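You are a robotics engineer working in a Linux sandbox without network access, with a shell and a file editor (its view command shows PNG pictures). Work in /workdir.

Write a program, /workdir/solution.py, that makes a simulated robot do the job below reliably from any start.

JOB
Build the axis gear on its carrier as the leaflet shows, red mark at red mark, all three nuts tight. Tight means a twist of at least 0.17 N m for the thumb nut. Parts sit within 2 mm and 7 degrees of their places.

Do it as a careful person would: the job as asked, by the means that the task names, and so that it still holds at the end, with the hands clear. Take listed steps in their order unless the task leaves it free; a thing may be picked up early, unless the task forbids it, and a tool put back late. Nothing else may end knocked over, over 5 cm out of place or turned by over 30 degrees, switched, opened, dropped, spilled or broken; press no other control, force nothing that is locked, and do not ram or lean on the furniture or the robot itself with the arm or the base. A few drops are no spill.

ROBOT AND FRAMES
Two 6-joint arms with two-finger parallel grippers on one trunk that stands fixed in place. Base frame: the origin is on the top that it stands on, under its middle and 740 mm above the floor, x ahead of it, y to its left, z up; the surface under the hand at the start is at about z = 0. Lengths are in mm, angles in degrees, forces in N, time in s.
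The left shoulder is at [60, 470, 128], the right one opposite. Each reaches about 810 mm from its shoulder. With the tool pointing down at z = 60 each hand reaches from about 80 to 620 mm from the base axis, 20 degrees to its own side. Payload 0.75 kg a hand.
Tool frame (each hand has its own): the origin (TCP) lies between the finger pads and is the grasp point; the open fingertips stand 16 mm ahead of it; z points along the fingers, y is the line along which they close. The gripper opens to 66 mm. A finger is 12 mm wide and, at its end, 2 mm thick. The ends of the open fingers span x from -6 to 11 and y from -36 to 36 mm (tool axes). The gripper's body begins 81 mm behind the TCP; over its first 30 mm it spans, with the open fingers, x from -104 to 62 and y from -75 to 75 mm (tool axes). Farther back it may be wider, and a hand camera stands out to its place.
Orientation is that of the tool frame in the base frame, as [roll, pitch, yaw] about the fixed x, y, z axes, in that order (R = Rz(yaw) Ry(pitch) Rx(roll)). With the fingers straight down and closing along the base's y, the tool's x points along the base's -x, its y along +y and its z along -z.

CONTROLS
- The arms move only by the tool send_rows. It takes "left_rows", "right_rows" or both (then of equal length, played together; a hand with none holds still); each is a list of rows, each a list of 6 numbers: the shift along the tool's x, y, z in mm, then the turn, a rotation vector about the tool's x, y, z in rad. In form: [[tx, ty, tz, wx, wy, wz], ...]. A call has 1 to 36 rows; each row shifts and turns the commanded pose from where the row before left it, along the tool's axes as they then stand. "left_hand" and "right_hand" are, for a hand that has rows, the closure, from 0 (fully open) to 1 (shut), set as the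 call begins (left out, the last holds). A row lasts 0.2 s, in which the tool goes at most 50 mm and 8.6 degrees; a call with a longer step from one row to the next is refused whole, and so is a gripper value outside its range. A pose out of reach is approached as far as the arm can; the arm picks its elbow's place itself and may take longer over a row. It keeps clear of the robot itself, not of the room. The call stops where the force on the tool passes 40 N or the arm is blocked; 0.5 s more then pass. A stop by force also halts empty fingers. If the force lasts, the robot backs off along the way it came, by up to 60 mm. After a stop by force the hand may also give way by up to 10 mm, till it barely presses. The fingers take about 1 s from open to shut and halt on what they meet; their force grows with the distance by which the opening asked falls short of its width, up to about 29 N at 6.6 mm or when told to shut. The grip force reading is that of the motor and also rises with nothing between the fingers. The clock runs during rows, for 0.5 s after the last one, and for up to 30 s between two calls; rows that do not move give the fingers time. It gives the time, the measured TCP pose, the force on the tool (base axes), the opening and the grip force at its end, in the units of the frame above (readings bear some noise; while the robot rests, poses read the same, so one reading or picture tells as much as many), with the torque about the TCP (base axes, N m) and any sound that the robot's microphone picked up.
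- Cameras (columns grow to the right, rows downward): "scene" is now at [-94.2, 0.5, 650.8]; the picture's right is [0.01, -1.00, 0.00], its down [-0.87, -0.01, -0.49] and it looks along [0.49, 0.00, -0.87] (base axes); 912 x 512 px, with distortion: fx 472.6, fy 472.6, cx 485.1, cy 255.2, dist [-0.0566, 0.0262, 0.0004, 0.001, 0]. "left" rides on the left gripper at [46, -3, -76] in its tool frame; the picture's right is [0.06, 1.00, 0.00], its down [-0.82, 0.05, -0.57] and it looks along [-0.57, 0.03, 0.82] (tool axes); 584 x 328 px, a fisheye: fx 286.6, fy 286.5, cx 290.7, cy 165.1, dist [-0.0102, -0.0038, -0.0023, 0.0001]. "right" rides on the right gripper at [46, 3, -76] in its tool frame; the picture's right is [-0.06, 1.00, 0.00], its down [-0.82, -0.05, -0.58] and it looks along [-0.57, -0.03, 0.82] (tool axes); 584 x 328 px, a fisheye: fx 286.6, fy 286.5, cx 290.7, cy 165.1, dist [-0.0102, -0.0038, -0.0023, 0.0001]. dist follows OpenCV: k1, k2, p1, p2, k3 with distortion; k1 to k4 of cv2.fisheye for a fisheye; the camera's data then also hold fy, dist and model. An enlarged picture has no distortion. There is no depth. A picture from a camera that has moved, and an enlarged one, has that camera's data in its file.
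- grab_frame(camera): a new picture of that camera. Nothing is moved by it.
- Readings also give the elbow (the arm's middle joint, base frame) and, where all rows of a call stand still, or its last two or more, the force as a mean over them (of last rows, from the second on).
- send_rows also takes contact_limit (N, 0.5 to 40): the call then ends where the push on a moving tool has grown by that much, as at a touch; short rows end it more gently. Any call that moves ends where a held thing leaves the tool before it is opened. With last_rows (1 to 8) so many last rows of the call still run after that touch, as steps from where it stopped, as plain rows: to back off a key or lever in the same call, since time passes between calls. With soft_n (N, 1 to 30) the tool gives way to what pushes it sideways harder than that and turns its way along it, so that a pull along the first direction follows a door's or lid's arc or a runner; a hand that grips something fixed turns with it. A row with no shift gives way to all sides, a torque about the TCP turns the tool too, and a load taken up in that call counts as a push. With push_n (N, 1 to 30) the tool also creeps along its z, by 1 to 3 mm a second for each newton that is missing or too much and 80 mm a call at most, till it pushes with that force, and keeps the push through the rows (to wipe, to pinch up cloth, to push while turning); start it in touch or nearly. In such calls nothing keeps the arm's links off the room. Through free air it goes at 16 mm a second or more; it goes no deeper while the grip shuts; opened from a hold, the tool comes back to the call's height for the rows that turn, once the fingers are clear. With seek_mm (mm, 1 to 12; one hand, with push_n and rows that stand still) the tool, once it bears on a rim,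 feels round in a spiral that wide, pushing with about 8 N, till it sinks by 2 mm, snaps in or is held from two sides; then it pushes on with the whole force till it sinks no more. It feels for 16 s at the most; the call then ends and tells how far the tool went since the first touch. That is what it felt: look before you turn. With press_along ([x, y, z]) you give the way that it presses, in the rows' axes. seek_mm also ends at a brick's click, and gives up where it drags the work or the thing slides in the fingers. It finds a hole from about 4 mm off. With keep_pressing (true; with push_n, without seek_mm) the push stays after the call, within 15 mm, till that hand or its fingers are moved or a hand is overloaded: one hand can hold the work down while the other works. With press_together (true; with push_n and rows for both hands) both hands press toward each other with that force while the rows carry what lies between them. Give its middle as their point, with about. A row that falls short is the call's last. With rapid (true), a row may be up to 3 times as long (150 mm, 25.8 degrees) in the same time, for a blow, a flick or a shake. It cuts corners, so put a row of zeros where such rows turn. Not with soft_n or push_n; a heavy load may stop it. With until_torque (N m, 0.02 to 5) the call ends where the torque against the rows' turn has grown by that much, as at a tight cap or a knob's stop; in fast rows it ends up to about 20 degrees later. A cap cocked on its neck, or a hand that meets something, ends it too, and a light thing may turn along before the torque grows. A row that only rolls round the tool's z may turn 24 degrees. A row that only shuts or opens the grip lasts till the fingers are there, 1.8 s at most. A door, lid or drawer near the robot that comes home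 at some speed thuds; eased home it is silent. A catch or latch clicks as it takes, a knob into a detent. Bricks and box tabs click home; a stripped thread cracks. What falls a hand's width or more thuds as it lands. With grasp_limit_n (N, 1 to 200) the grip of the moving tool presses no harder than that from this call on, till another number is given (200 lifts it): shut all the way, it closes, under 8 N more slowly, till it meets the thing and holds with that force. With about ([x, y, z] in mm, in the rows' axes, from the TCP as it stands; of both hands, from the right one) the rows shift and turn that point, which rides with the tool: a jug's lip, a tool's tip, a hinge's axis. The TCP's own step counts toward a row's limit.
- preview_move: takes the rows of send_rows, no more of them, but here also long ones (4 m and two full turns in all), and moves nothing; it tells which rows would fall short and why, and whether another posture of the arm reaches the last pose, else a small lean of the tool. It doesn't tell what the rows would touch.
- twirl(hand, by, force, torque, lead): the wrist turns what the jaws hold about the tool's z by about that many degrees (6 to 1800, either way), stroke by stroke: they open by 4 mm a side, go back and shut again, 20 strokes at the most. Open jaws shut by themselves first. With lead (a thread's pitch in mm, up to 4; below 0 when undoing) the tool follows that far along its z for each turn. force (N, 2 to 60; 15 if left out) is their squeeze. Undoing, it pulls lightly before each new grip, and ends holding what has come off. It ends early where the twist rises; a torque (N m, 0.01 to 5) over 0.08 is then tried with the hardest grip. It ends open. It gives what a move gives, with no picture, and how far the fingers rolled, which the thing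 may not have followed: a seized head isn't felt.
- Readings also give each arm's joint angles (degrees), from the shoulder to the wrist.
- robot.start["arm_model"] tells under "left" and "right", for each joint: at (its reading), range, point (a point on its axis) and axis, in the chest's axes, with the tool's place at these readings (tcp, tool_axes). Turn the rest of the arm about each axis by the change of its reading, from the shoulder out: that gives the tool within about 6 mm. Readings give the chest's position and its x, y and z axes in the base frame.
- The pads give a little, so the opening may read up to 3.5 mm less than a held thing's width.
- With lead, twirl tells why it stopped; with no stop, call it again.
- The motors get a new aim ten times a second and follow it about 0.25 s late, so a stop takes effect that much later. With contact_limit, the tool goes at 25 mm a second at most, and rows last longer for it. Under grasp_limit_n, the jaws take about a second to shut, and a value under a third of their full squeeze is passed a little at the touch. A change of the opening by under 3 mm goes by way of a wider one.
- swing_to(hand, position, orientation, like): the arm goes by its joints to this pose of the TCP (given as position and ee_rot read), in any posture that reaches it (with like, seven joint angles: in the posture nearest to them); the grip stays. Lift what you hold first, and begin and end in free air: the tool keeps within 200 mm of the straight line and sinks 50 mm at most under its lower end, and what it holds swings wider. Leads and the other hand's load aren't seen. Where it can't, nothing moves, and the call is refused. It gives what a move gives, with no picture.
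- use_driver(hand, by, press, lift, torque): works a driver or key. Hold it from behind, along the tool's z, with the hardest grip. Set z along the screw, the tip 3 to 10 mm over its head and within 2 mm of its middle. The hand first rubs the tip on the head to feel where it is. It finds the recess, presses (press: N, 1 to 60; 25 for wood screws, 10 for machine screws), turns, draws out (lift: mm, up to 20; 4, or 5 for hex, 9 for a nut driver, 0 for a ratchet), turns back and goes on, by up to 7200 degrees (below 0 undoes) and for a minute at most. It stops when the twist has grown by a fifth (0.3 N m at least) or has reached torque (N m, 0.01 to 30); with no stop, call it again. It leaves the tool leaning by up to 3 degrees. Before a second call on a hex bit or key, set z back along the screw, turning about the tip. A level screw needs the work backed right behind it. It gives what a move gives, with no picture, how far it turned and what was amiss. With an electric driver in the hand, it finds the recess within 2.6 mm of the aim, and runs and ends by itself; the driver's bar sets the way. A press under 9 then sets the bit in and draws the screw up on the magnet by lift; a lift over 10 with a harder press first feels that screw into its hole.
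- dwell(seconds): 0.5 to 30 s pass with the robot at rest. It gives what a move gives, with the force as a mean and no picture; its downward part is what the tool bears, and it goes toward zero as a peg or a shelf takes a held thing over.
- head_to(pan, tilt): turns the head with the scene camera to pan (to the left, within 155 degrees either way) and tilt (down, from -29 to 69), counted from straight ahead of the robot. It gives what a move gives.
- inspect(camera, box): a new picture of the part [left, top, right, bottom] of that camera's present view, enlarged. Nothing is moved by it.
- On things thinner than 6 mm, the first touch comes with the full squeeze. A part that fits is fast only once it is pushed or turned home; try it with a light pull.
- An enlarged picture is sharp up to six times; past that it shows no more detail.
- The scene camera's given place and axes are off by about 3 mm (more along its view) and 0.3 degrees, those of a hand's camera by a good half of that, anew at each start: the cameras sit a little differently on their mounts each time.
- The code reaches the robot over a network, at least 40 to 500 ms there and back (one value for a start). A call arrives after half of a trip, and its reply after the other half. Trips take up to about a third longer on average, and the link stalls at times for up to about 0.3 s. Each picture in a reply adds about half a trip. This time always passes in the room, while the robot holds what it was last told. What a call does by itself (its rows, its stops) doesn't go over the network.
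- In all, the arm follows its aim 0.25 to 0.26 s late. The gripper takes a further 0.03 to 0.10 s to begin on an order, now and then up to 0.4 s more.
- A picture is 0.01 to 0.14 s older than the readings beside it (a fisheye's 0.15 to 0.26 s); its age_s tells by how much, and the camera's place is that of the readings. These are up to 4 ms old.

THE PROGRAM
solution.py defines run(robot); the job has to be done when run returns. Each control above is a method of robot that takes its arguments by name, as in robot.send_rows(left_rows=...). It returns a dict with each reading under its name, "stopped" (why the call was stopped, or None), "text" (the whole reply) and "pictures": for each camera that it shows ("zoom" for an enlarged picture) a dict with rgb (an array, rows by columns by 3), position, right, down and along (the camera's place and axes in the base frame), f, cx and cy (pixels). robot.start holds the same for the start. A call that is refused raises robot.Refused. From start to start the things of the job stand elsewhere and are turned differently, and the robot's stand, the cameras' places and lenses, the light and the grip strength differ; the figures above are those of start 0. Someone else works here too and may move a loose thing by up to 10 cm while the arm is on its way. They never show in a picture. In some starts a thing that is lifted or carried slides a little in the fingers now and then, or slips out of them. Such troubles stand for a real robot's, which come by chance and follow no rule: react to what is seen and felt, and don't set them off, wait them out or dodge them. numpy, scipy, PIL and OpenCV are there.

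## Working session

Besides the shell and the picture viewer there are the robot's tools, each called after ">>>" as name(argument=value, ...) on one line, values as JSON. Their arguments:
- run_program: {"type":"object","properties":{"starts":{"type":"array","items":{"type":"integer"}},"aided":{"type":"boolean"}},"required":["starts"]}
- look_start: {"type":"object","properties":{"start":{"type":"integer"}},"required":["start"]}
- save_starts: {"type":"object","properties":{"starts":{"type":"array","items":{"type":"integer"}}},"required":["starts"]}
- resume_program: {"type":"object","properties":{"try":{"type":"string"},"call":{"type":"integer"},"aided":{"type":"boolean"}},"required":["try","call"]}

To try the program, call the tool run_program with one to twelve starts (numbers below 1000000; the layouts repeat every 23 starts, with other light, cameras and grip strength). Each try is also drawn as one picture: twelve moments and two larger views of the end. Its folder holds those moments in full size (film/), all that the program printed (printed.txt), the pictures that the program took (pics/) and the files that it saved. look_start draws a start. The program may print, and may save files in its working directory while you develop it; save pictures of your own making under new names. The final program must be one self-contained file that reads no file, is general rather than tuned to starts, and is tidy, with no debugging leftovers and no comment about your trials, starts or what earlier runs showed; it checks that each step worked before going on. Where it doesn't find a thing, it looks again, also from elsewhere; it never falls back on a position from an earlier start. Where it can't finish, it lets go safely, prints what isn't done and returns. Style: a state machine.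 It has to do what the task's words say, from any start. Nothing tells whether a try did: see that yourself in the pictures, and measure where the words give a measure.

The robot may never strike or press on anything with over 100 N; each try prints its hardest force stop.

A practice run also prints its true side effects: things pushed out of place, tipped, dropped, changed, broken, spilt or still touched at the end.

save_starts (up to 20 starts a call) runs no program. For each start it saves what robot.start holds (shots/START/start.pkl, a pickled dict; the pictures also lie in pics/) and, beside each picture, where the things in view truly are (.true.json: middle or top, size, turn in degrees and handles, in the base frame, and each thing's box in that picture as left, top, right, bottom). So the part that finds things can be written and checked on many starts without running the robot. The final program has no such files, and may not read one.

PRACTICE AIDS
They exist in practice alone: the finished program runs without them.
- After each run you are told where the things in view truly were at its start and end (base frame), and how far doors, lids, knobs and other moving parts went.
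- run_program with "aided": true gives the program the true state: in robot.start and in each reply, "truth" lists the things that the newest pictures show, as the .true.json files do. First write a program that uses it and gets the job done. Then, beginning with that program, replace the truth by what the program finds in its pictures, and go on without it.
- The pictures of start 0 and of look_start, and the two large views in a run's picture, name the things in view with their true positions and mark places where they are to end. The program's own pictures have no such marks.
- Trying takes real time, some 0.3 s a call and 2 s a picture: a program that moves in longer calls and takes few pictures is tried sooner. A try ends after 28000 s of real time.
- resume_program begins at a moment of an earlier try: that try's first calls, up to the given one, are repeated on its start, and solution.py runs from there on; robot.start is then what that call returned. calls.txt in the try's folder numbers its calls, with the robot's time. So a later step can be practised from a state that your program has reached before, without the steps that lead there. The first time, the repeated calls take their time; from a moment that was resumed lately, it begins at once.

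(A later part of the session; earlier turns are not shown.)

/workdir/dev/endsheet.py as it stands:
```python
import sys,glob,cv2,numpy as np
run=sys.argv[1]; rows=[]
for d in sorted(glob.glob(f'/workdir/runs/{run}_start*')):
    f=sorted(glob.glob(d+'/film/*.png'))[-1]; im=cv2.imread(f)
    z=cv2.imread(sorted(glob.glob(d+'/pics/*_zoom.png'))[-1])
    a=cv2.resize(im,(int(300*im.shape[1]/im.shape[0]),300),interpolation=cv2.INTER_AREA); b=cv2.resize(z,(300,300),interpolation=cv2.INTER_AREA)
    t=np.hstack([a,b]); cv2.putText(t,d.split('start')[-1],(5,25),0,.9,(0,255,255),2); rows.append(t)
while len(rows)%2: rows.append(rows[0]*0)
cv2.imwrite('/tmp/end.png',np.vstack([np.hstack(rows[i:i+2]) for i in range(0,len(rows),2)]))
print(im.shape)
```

View /tmp/end.png

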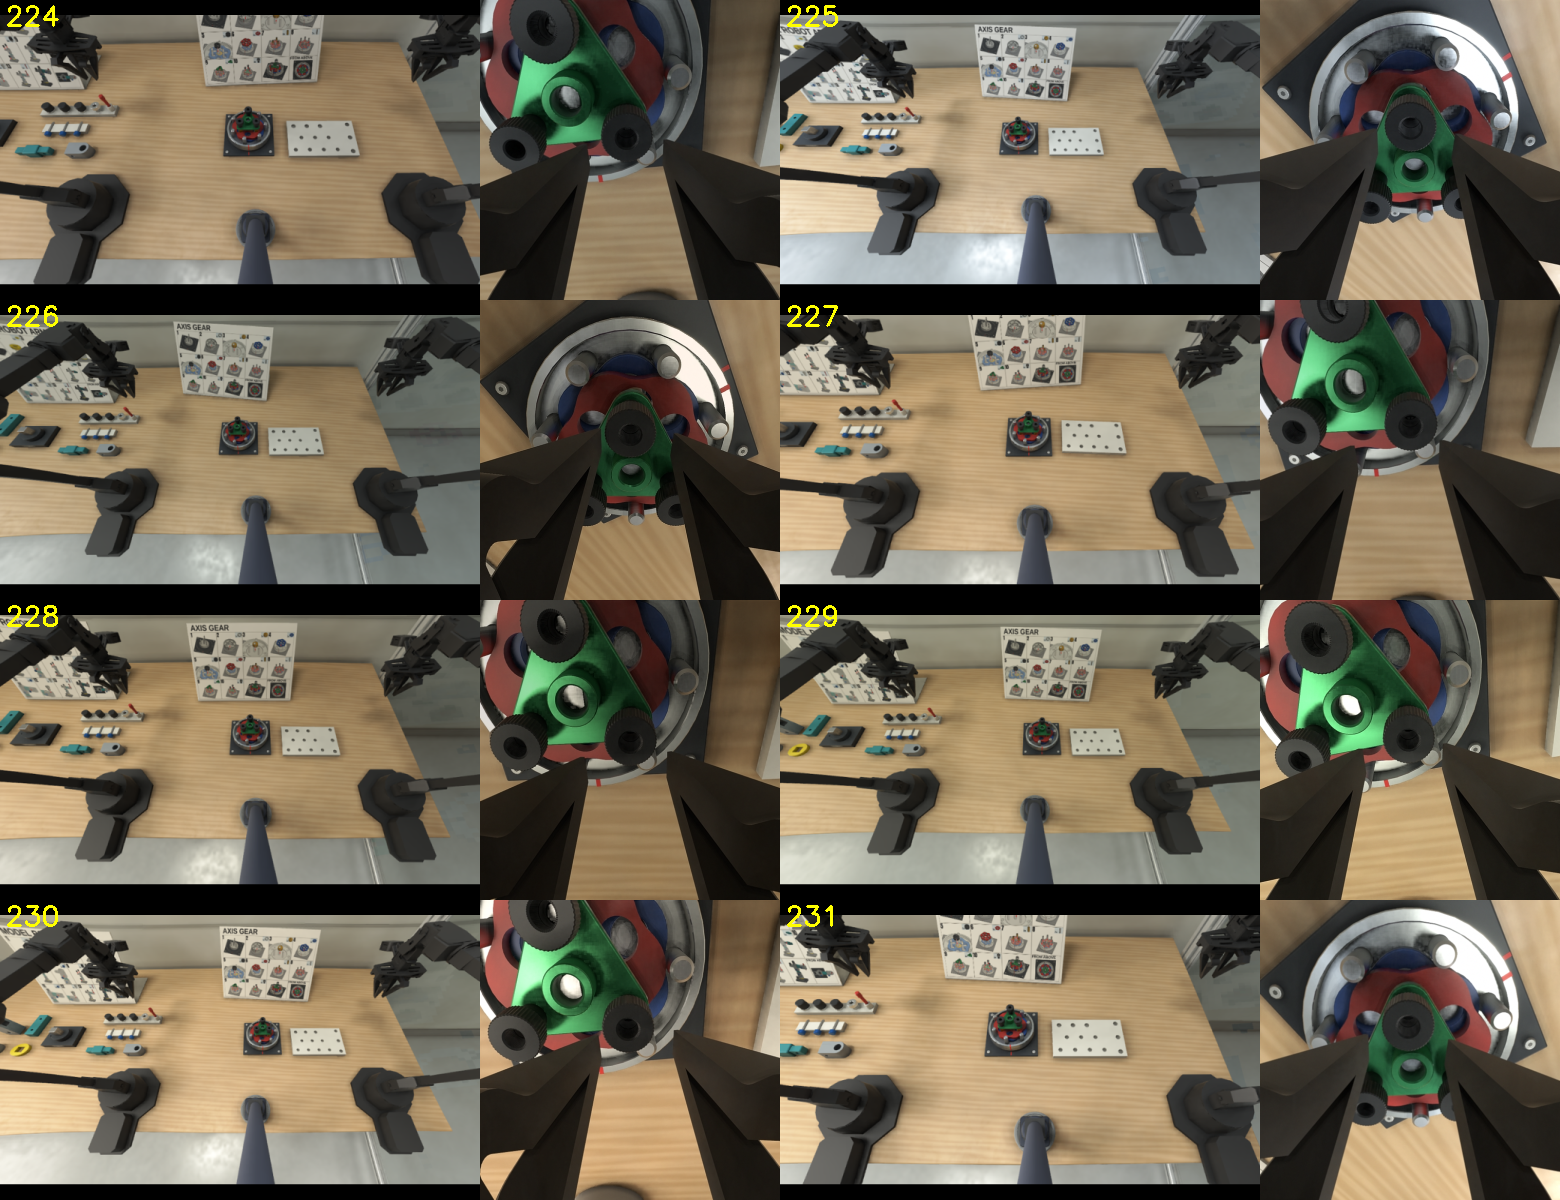

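```bash
cd /workdir; grep -n -i "import \|open(\|pickle\|truth\|debug\|trial\|TODO\|start [0-9]\|print(" solution.py; grep -n "^ *#" solution.py
```

```text
16:import contextlib
17:import functools
19:import numpy as np
20:import cv2
21:from scipy.optimize import least_squares
22:from scipy.spatial.transform import Rotation
1596:                print('trouble:', trouble)
2002:            print(f'trouble: the {part.kind.name}', 'is not tight enough' if self.sits_well(T) else 'sits badly')
2074:    print('not done: ' + '; '.join(undone) if undone else 'done: all parts are seated and the nuts are tight')
27:# ---------------------------------------------------------------- geometry
101:# ---------------------------------------------------------------- shapes
225:# ---------------------------------------------------------------- parts
226:# Each part's frame lies under its middle and has the base's axes when it is in place; the red marks are at -x.
434:# The leaflet's steps: each part with its seat in the base's frame.
444:# ---------------------------------------------------------------- pictures
651:# ---------------------------------------------------------------- the table and what stands on it
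994:# ---------------------------------------------------------------- arms
1009:# Cross-sections of a finger: z, x from and to, and y from and to (outward from its pad).
1056:    # kinematics
1104:    # readings
1140:    # moves
1279:# ---------------------------------------------------------------- grips and ways
1375:# Heights over the base of a part's underside: where it first meets something, and where it is let go.
1554:# ---------------------------------------------------------------- the job
1558:# How far from its seat a part may be measured: aside, in height and in turn.
1612:    # moving
1694:    # measuring
1806:    # states
```

>>> run_program(starts=[232,233,234,235,236,237,238])

```text
start 232: the program ran to its end; ended at 951 s after 528 calls; force stops 0; side effects: none; picture: runs/040_start232/film.png
truly, at the start (base frame, mm): pin ring middle [87.0, 228.0, 13.0], turned 170.0 degrees; gold cam middle [110.0, 51.0, 5.0], turned 14.0 degrees; blue disc middle [305.0, 315.0, 5.0], turned -2.0 degrees; black cam middle [433.0, 73.0, 5.0], turned 160.0 degrees; red disc middle [493.0, 378.0, 5.0], turned 168.0 degrees; ring pin middle [375.0, 154.0, 24.0], turned 82.0 degrees; ring pin middle [100.0, -167.0, 24.0], turned 174.0 degrees; ring pin middle [192.0, -314.0, 24.0], turned -56.0 degrees; ring pin middle [343.0, 165.0, 24.0], turned -100.0 degrees; ring pin middle [327.0, -178.0, 24.0], turned -2.0 degrees; ring pin middle [329.0, -230.0, 24.0], turned 108.0 degrees; ring pin middle [70.0, 3.0, 24.0], turned -176.0 degrees; roller sleeve middle [397.0, -3.0, 17.0], turned 141.0 degrees; roller sleeve middle [339.0, -64.0, 17.0], turned 71.0 degrees; roller sleeve middle [365.0, -256.0, 17.0], turned 157.0 degrees;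 carrier cover middle [409.0, -103.0, 11.0], turned 12.0 degrees
truly, at the end (base frame, mm): pin ring middle [255.0, 70.0, 31.0], turned -91.0 degrees; blue disc middle [255.0, 67.0, 37.0], turned -90.0 degrees; black cam middle [255.0, 73.0, 47.0], turned -92.0 degrees; red disc middle [256.0, 73.0, 47.0], turned 90.0 degrees; ring pin middle [295.0, 37.0, 42.0], turned 65.0 degrees; ring pin middle [233.0, 117.0, 42.0], turned -160.0 degrees; ring pin middle [214.0, 39.0, 42.0], turned -56.0 degrees; ring pin middle [254.0, 18.0, 42.0], turned -146.0 degrees; ring pin middle [278.0, 116.0, 42.0], turned 26.0 degrees; ring pin middle [205.0, 83.0, 42.0], turned 149.0 degrees; ring pin middle [306.0, 81.0, 42.0], turned -162.0 degrees; roller sleeve middle [283.0, 70.0, 49.0], turned 169.0 degrees; roller sleeve middle [241.0, 94.0, 49.0], turned 52.0 degrees; roller sleeve middle [241.0, 46.0, 49.0], turned -157.0 degrees; carrier cover middle [251.0, 77.0, 77.0], turned 30.0 degrees; thumb nut middle [241.0, 94.0, 86.0], turned -155.0 degrees
trouble: the blue disc is not where it was
done: all parts are seated and the nuts are tight

start 233: the program ran to its end; ended at 1046 s after 548 calls; force stops 0; side effects: none; picture: runs/040_start233/film.png
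truly, at the start (base frame, mm): pin ring middle [137.0, 146.0, 13.0], turned 69.0 degrees; gold cam middle [448.0, 239.0, 5.0], turned 162.0 degrees; blue disc middle [283.0, 388.0, 5.0], turned -77.0 degrees; black cam middle [598.0, 228.0, 5.0], turned 78.0 degrees; red disc middle [455.0, 382.0, 5.0], turned 150.0 degrees; ring pin middle [461.0, 177.0, 24.0], turned 20.0 degrees; ring pin middle [443.0, -234.0, 24.0], turned 46.0 degrees; ring pin middle [469.0, -104.0, 24.0], turned 55.0 degrees; ring pin middle [76.0, -96.0, 24.0], turned -36.0 degrees; ring pin middle [383.0, -204.0, 24.0], turned -46.0 degrees; ring pin middle [395.0, -108.0, 24.0], turned 159.0 degrees; ring pin middle [166.0, -68.0, 24.0], turned -72.0 degrees; roller sleeve middle [434.0, 28.0, 17.0], turned -9.0 degrees; roller sleeve middle [497.0, -303.0, 17.0], turned -47.0 degrees; roller sleeve middle [392.0, -263.0, 17.0], turned 128.0 degrees; carrier cover middle [180.0, -5.0, 11.0], turned 96.0 degrees
truly, at the end (base frame, mm): pin ring middle [305.0, 20.0, 31.0], turned -89.0 degrees; gold cam middle [305.0, 17.0, 37.0], turned -90.0 degrees; blue disc middle [305.0, 17.0, 37.0], turned -90.0 degrees; black cam middle [305.0, 23.0, 47.0], turned -92.0 degrees; red disc middle [305.0, 23.0, 47.0], turned 89.0 degrees; ring pin middle [356.0, 32.0, 42.0], turned 101.0 degrees; ring pin middle [265.0, -13.0, 42.0], turned 58.0 degrees; ring pin middle [346.0, -12.0, 42.0], turned 87.0 degrees; ring pin middle [282.0, 66.0, 42.0], turned 62.0 degrees; ring pin middle [255.0, 31.0, 42.0], turned 59.0 degrees; ring pin middle [306.0, -32.0, 42.0], turned -167.0 degrees; ring pin middle [327.0, 67.0, 42.0], turned -37.0 degrees; roller sleeve middle [333.0, 20.0, 49.0], turned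 4.0 degrees; roller sleeve middle [291.0, -4.0, 49.0], turned 46.0 degrees; roller sleeve middle [291.0, 45.0, 49.0], turned -169.0 degrees; carrier cover middle [302.0, 14.0, 77.0], turned 150.0 degrees
done: all parts are seated and the nuts are tight

start 234: the program ran to its end; ended at 1085 s after 507 calls; force stops 0; side effects: none; picture: runs/040_start234/film.png
truly, at the start (base frame, mm): pin ring middle [89.0, 275.0, 13.0], turned 96.0 degrees; gold cam middle [97.0, -50.0, 5.0], turned 161.0 degrees; blue disc middle [229.0, 420.0, 5.0], turned -5.0 degrees; black cam middle [278.0, 212.0, 5.0], turned -122.0 degrees; red disc middle [377.0, 435.0, 5.0], turned 138.0 degrees; ring pin middle [214.0, 268.0, 24.0], turned -36.0 degrees; ring pin middle [376.0, -282.0, 24.0], turned -123.0 degrees; ring pin middle [442.0, 25.0, 24.0], turned -90.0 degrees; ring pin middle [196.0, 191.0, 24.0], turned 145.0 degrees; ring pin middle [102.0, -206.0, 24.0], turned 118.0 degrees; ring pin middle [86.0, 67.0, 24.0], turned 42.0 degrees; ring pin middle [328.0, -91.0, 24.0], turned -28.0 degrees; roller sleeve middle [383.0, 133.0, 17.0], turned 78.0 degrees; roller sleeve middle [88.0, 130.0, 17.0], turned 125.0 degrees; roller sleeve middle [306.0, -323.0, 17.0], turned 116.0 degrees; carrier cover middle [411.0, -186.0, 11.0], turned -56.0 degrees
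truly, at the end (base frame, mm): pin ring middle [255.0, 69.0, 31.0], turned -90.0 degrees; blue disc middle [255.0, 67.0, 37.0], turned -90.0 degrees; black cam middle [255.0, 73.0, 47.0], turned -94.0 degrees; red disc middle [255.0, 73.0, 47.0], turned 90.0 degrees; ring pin middle [278.0, 116.0, 42.0], turned -50.0 degrees; ring pin middle [214.0, 37.0, 42.0], turned 15.0 degrees; ring pin middle [296.0, 37.0, 42.0], turned -106.0 degrees; ring pin middle [306.0, 81.0, 42.0], turned -153.0 degrees; ring pin middle [204.0, 81.0, 42.0], turned 109.0 degrees; ring pin middle [232.0, 116.0, 42.0], turned 41.0 degrees; ring pin middle [255.0, 18.0, 42.0], turned 19.0 degrees; roller sleeve middle [283.0, 70.0, 49.0], turned 78.0 degrees; roller sleeve middle [241.0, 94.0, 49.0], turned 154.0 degrees; roller sleeve middle [241.0, 46.0, 49.0], turned 163.0 degrees; carrier cover middle [262.0, 70.0, 77.0], turned -90.0 degrees; thumb nut middle [283.0, 70.0, 86.0], turned 0.0 degrees
done: all parts are seated and the nuts are tight

start 235: the program ran to its end; ended at 1008 s after 600 calls; force stops 0; side effects: none; picture: runs/040_start235/film.png
truly, at the start (base frame, mm): pin ring middle [205.0, 231.0, 13.0], turned 103.0 degrees; gold cam middle [189.0, 102.0, 5.0], turned -79.0 degrees; blue disc middle [355.0, 193.0, 5.0], turned -86.0 degrees; black cam middle [103.0, 349.0, 5.0], turned -21.0 degrees; red disc middle [458.0, 350.0, 5.0], turned 10.0 degrees; ring pin middle [454.0, 44.0, 24.0], turned 148.0 degrees; ring pin middle [396.0, -214.0, 24.0], turned -36.0 degrees; ring pin middle [435.0, -73.0, 24.0], turned 147.0 degrees; ring pin middle [444.0, -354.0, 24.0], turned -37.0 degrees; ring pin middle [147.0, -148.0,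 24.0], turned 174.0 degrees; ring pin middle [122.0, 36.0, 24.0], turned 48.0 degrees; ring pin middle [144.0, -219.0, 24.0], turned -111.0 degrees; roller sleeve middle [399.0, -354.0, 17.0], turned 61.0 degrees; roller sleeve middle [441.0, -179.0, 17.0], turned -93.0 degrees; roller sleeve middle [153.0, -33.0, 17.0], turned 31.0 degrees; carrier cover middle [552.0, -285.0, 11.0], turned -97.0 degrees
truly, at the end (base frame, mm): pin ring middle [305.0, 20.0, 31.0], turned -90.0 degrees; gold cam middle [305.0, 17.0, 37.0], turned -89.0 degrees; blue disc middle [305.0, 17.0, 37.0], turned -150.0 degrees; black cam middle [305.0, 23.0, 47.0], turned -90.0 degrees; red disc middle [305.0, 23.0, 47.0], turned -29.0 degrees; ring pin middle [346.0, -13.0, 42.0], turned 132.0 degrees; ring pin middle [282.0, 67.0, 42.0], turned 25.0 degrees; ring pin middle [306.0, -32.0, 42.0], turned 161.0 degrees; ring pin middle [265.0, -13.0, 42.0], turned -9.0 degrees; ring pin middle [328.0, 67.0, 42.0], turned -171.0 degrees; ring pin middle [356.0, 31.0, 42.0], turned 140.0 degrees; ring pin middle [255.0, 31.0, 42.0], turned -124.0 degrees; roller sleeve middle [291.0, -4.0, 49.0], turned 105.0 degrees; roller sleeve middle [291.0, 44.0, 49.0], turned -34.0 degrees; roller sleeve middle [333.0, 20.0, 49.0], turned 77.0 degrees; carrier cover middle [302.0, 26.0, 77.0], turned 30.0 degrees
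done: all parts are seated and the nuts are tight

start 236: the program ran to its end; ended at 898 s after 538 calls; force stops 0; side effects: none; picture: runs/040_start236/film.png
truly, at the start (base frame, mm): pin ring middle [163.0, 66.0, 13.0], turned 171.0 degrees; gold cam middle [391.0, 61.0, 5.0], turned 74.0 degrees; blue disc middle [163.0, 286.0, 5.0], turned 64.0 degrees; black cam middle [318.0, 53.0, 5.0], turned 164.0 degrees; red disc middle [386.0, 265.0, 5.0], turned -24.0 degrees; ring pin middle [550.0, -352.0, 24.0], turned 2.0 degrees; ring pin middle [375.0, -205.0, 24.0], turned 3.0 degrees; ring pin middle [136.0, -102.0, 24.0], turned -178.0 degrees; ring pin middle [426.0, -443.0, 24.0], turned -12.0 degrees; ring pin middle [177.0, -123.0, 24.0], turned -162.0 degrees; ring pin middle [447.0, -31.0, 24.0], turned -96.0 degrees; ring pin middle [446.0, -364.0, 24.0], turned 128.0 degrees; roller sleeve middle [384.0, -389.0, 17.0], turned -18.0 degrees; roller sleeve middle [373.0, -285.0, 17.0], turned -58.0 degrees; roller sleeve middle [132.0, -264.0, 17.0], turned -27.0 degrees; carrier cover middle [431.0, -282.0, 11.0], turned -92.0 degrees
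truly, at the end (base frame, mm): pin ring middle [305.0, -80.0, 31.0], turned -91.0 degrees; gold cam middle [305.0, -83.0, 37.0], turned -92.0 degrees; blue disc middle [305.0, -83.0, 37.0], turned 90.0 degrees; black cam middle [305.0, -77.0, 47.0], turned -91.0 degrees; red disc middle [306.0, -77.0, 47.0], turned -29.0 degrees; ring pin middle [254.0, -68.0, 42.0], turned 77.0 degrees; ring pin middle [304.0, -132.0, 42.0], turned 34.0 degrees; ring pin middle [328.0, -33.0, 42.0], turned 162.0 degrees; ring pin middle [264.0, -111.0, 42.0], turned 33.0 degrees; ring pin middle [356.0, -69.0, 42.0], turned -176.0 degrees; ring pin middle [345.0, -113.0, 42.0], turned -86.0 degrees; ring pin middle [283.0, -32.0, 42.0], turned -173.0 degrees; roller sleeve middle [291.0, -104.0, 49.0], turned 28.0 degrees; roller sleeve middle [333.0, -80.0, 49.0], turned -41.0 degrees; roller sleeve middle [291.0, -56.0, 49.0], turned -28.0 degrees; carrier cover middle [311.0, -80.0, 77.0], turned -90.0 degrees
done: all parts are seated and the nuts are tight

start 237: the program ran to its end; ended at 990 s after 551 calls; force stops 0; side effects: none; picture: runs/040_start237/film.png
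truly, at the start (base frame, mm): pin ring middle [156.0, 244.0, 13.0], turned 94.0 degrees; gold cam middle [418.0, 450.0, 5.0], turned -24.0 degrees; blue disc middle [212.0, 485.0, 5.0], turned 172.0 degrees; black cam middle [290.0, 240.0, 5.0], turned -22.0 degrees; red disc middle [376.0, 337.0, 5.0], turned -177.0 degrees; ring pin middle [376.0, -61.0, 24.0], turned 36.0 degrees; ring pin middle [80.0, 16.0, 24.0], turned -171.0 degrees; ring pin middle [133.0, -40.0, 24.0], turned -67.0 degrees; ring pin middle [91.0, -275.0, 24.0], turned 17.0 degrees; ring pin middle [363.0, 45.0, 24.0], turned 173.0 degrees; ring pin middle [375.0, -13.0, 24.0], turned 144.0 degrees; ring pin middle [82.0, -21.0, 24.0], turned 108.0 degrees; roller sleeve middle [143.0, -80.0, 17.0], turned -9.0 degrees; roller sleeve middle [464.0, -265.0, 17.0], turned -121.0 degrees; roller sleeve middle [136.0, 38.0, 17.0], turned -164.0 degrees; carrier cover middle [391.0, -144.0, 11.0], turned -100.0 degrees
truly, at the end (base frame, mm): pin ring middle [255.0, 70.0, 31.0], turned -89.0 degrees; blue disc middle [255.0, 67.0, 37.0], turned 31.0 degrees; black cam middle [255.0, 73.0, 47.0], turned -89.0 degrees; red disc middle [255.0, 73.0, 47.0], turned 150.0 degrees; ring pin middle [305.0, 82.0, 42.0], turned -94.0 degrees; ring pin middle [232.0, 117.0, 42.0], turned 146.0 degrees; ring pin middle [277.0, 117.0, 42.0], turned -50.0 degrees; ring pin middle [215.0, 37.0, 42.0], turned 124.0 degrees; ring pin middle [256.0, 18.0, 42.0], turned 146.0 degrees; ring pin middle [296.0, 38.0, 42.0], turned 145.0 degrees; ring pin middle [205.0, 81.0, 42.0], turned 79.0 degrees; roller sleeve middle [241.0, 94.0, 49.0], turned 51.0 degrees; roller sleeve middle [241.0, 46.0, 49.0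], turned -108.0 degrees; roller sleeve middle [283.0, 70.0, 49.0], turned -133.0 degrees; carrier cover middle [262.0, 71.0, 77.0], turned -90.0 degrees; thumb nut middle [283.0, 70.0, 86.0], turned -134.0 degrees
done: all parts are seated and the nuts are tight

start 238: the program ran to its end; ended at 1075 s after 621 calls; force stops 0; side effects: none; picture: runs/040_start238/film.png
truly, at the start (base frame, mm): pin ring middle [204.0, 174.0, 13.0], turned 164.0 degrees; gold cam middle [399.0, -169.0, 5.0], turned 109.0 degrees; blue disc middle [227.0, 380.0, 5.0], turned 36.0 degrees; black cam middle [381.0, 244.0, 5.0], turned -156.0 degrees; red disc middle [506.0, 385.0, 5.0], turned 173.0 degrees; ring pin middle [340.0, 131.0, 24.0], turned 68.0 degrees; ring pin middle [179.0, 50.0, 24.0], turned 81.0 degrees; ring pin middle [301.0, -362.0, 24.0], turned 123.0 degrees; ring pin middle [144.0, -307.0, 24.0], turned 102.0 degrees; ring pin middle [446.0, 81.0, 24.0], turned -137.0 degrees; ring pin middle [423.0, -213.0, 24.0], turned -173.0 degrees; ring pin middle [186.0, -309.0, 24.0], turned -142.0 degrees; roller sleeve middle [432.0, -106.0, 17.0], turned 17.0 degrees; roller sleeve middle [436.0, -44.0, 17.0], turned 72.0 degrees; roller sleeve middle [212.0, -390.0, 17.0], turned -171.0 degrees; carrier cover middle [134.0, -75.0, 11.0], turned -48.0 degrees
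truly, at the end (base frame, mm): pin ring middle [305.0, 20.0, 31.0], turned -90.0 degrees; gold cam middle [305.0, 17.0, 37.0], turned -89.0 degrees; blue disc middle [305.0, 17.0, 37.0], turned -30.0 degrees; black cam middle [305.0, 23.0, 47.0], turned -92.0 degrees; red disc middle [305.0, 23.0, 47.0], turned 147.0 degrees; ring pin middle [356.0, 31.0, 42.0], turned 113.0 degrees; ring pin middle [305.0, -32.0, 42.0], turned 84.0 degrees; ring pin middle [264.0, -12.0, 42.0], turned 140.0 degrees; ring pin middle [255.0, 32.0, 42.0], turned -154.0 degrees; ring pin middle [346.0, -13.0, 42.0], turned -154.0 degrees; ring pin middle [328.0, 67.0, 42.0], turned -153.0 degrees; ring pin middle [283.0, 67.0, 42.0], turned -110.0 degrees; roller sleeve middle [291.0, 45.0, 49.0], turned 61.0 degrees; roller sleeve middle [333.0, 20.0, 49.0], turned 42.0 degrees; roller sleeve middle [291.0, -4.0, 49.0], turned -141.0 degrees; carrier cover middle [311.0, 20.0, 77.0], turned -90.0 degrees
trouble: the cover is not where it was
done: all parts are seated and the nuts are tight
```

```bash
cd /workdir; cmp solution.py dev/final_b.py && cmp solution.py runs/040_start238/solution.py && echo same; python dev/endsheet.py 040; grep -H trouble runs/03[89]_start*/printed.txt runs/040_start*/printed.txt | cut -c1-130
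```

```text
same
(400, 640, 3)
runs/038_start216/printed.txt:trouble: the thumb nut is not between the fingers
runs/038_start218/printed.txt:trouble: the thumb nut is not where it was
runs/038_start219/printed.txt:trouble: the ring sits badly
runs/038_start219/printed.txt:trouble: the right arm fell short: stopped in row 7 (right hand): the held thing left the tool; the 
runs/038_start219/printed.txt:trouble: the ring sits badly
runs/038_start219/printed.txt:trouble: the gold cam is not where it was
runs/038_start223/printed.txt:trouble: the left arm fell short: stopped in row 8 (left hand): the held thing left the tool; the co
runs/038_start223/printed.txt:trouble: the thumb nut is not where it was
runs/039_start224/printed.txt:trouble: the thumb nut is not where it was
runs/040_start232/printed.txt:trouble: the blue disc is not where it was
runs/040_start238/printed.txt:trouble: the cover is not where it was
```

View /tmp/end.png

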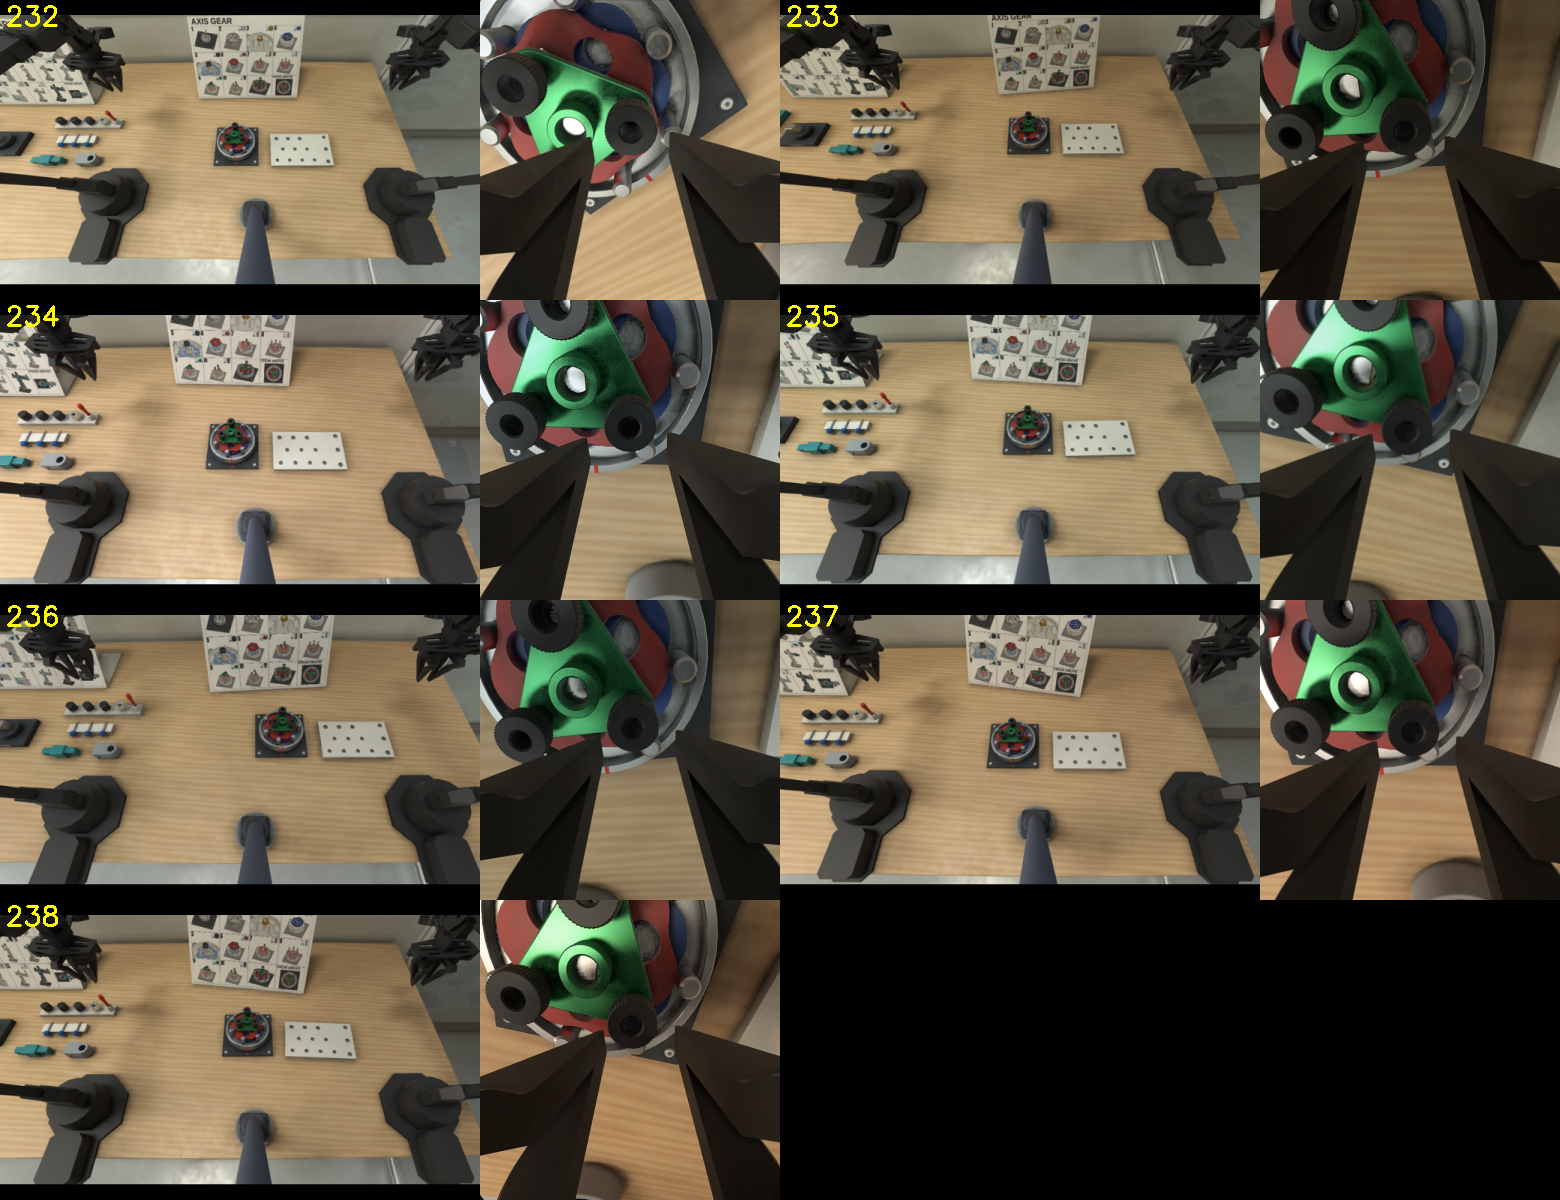

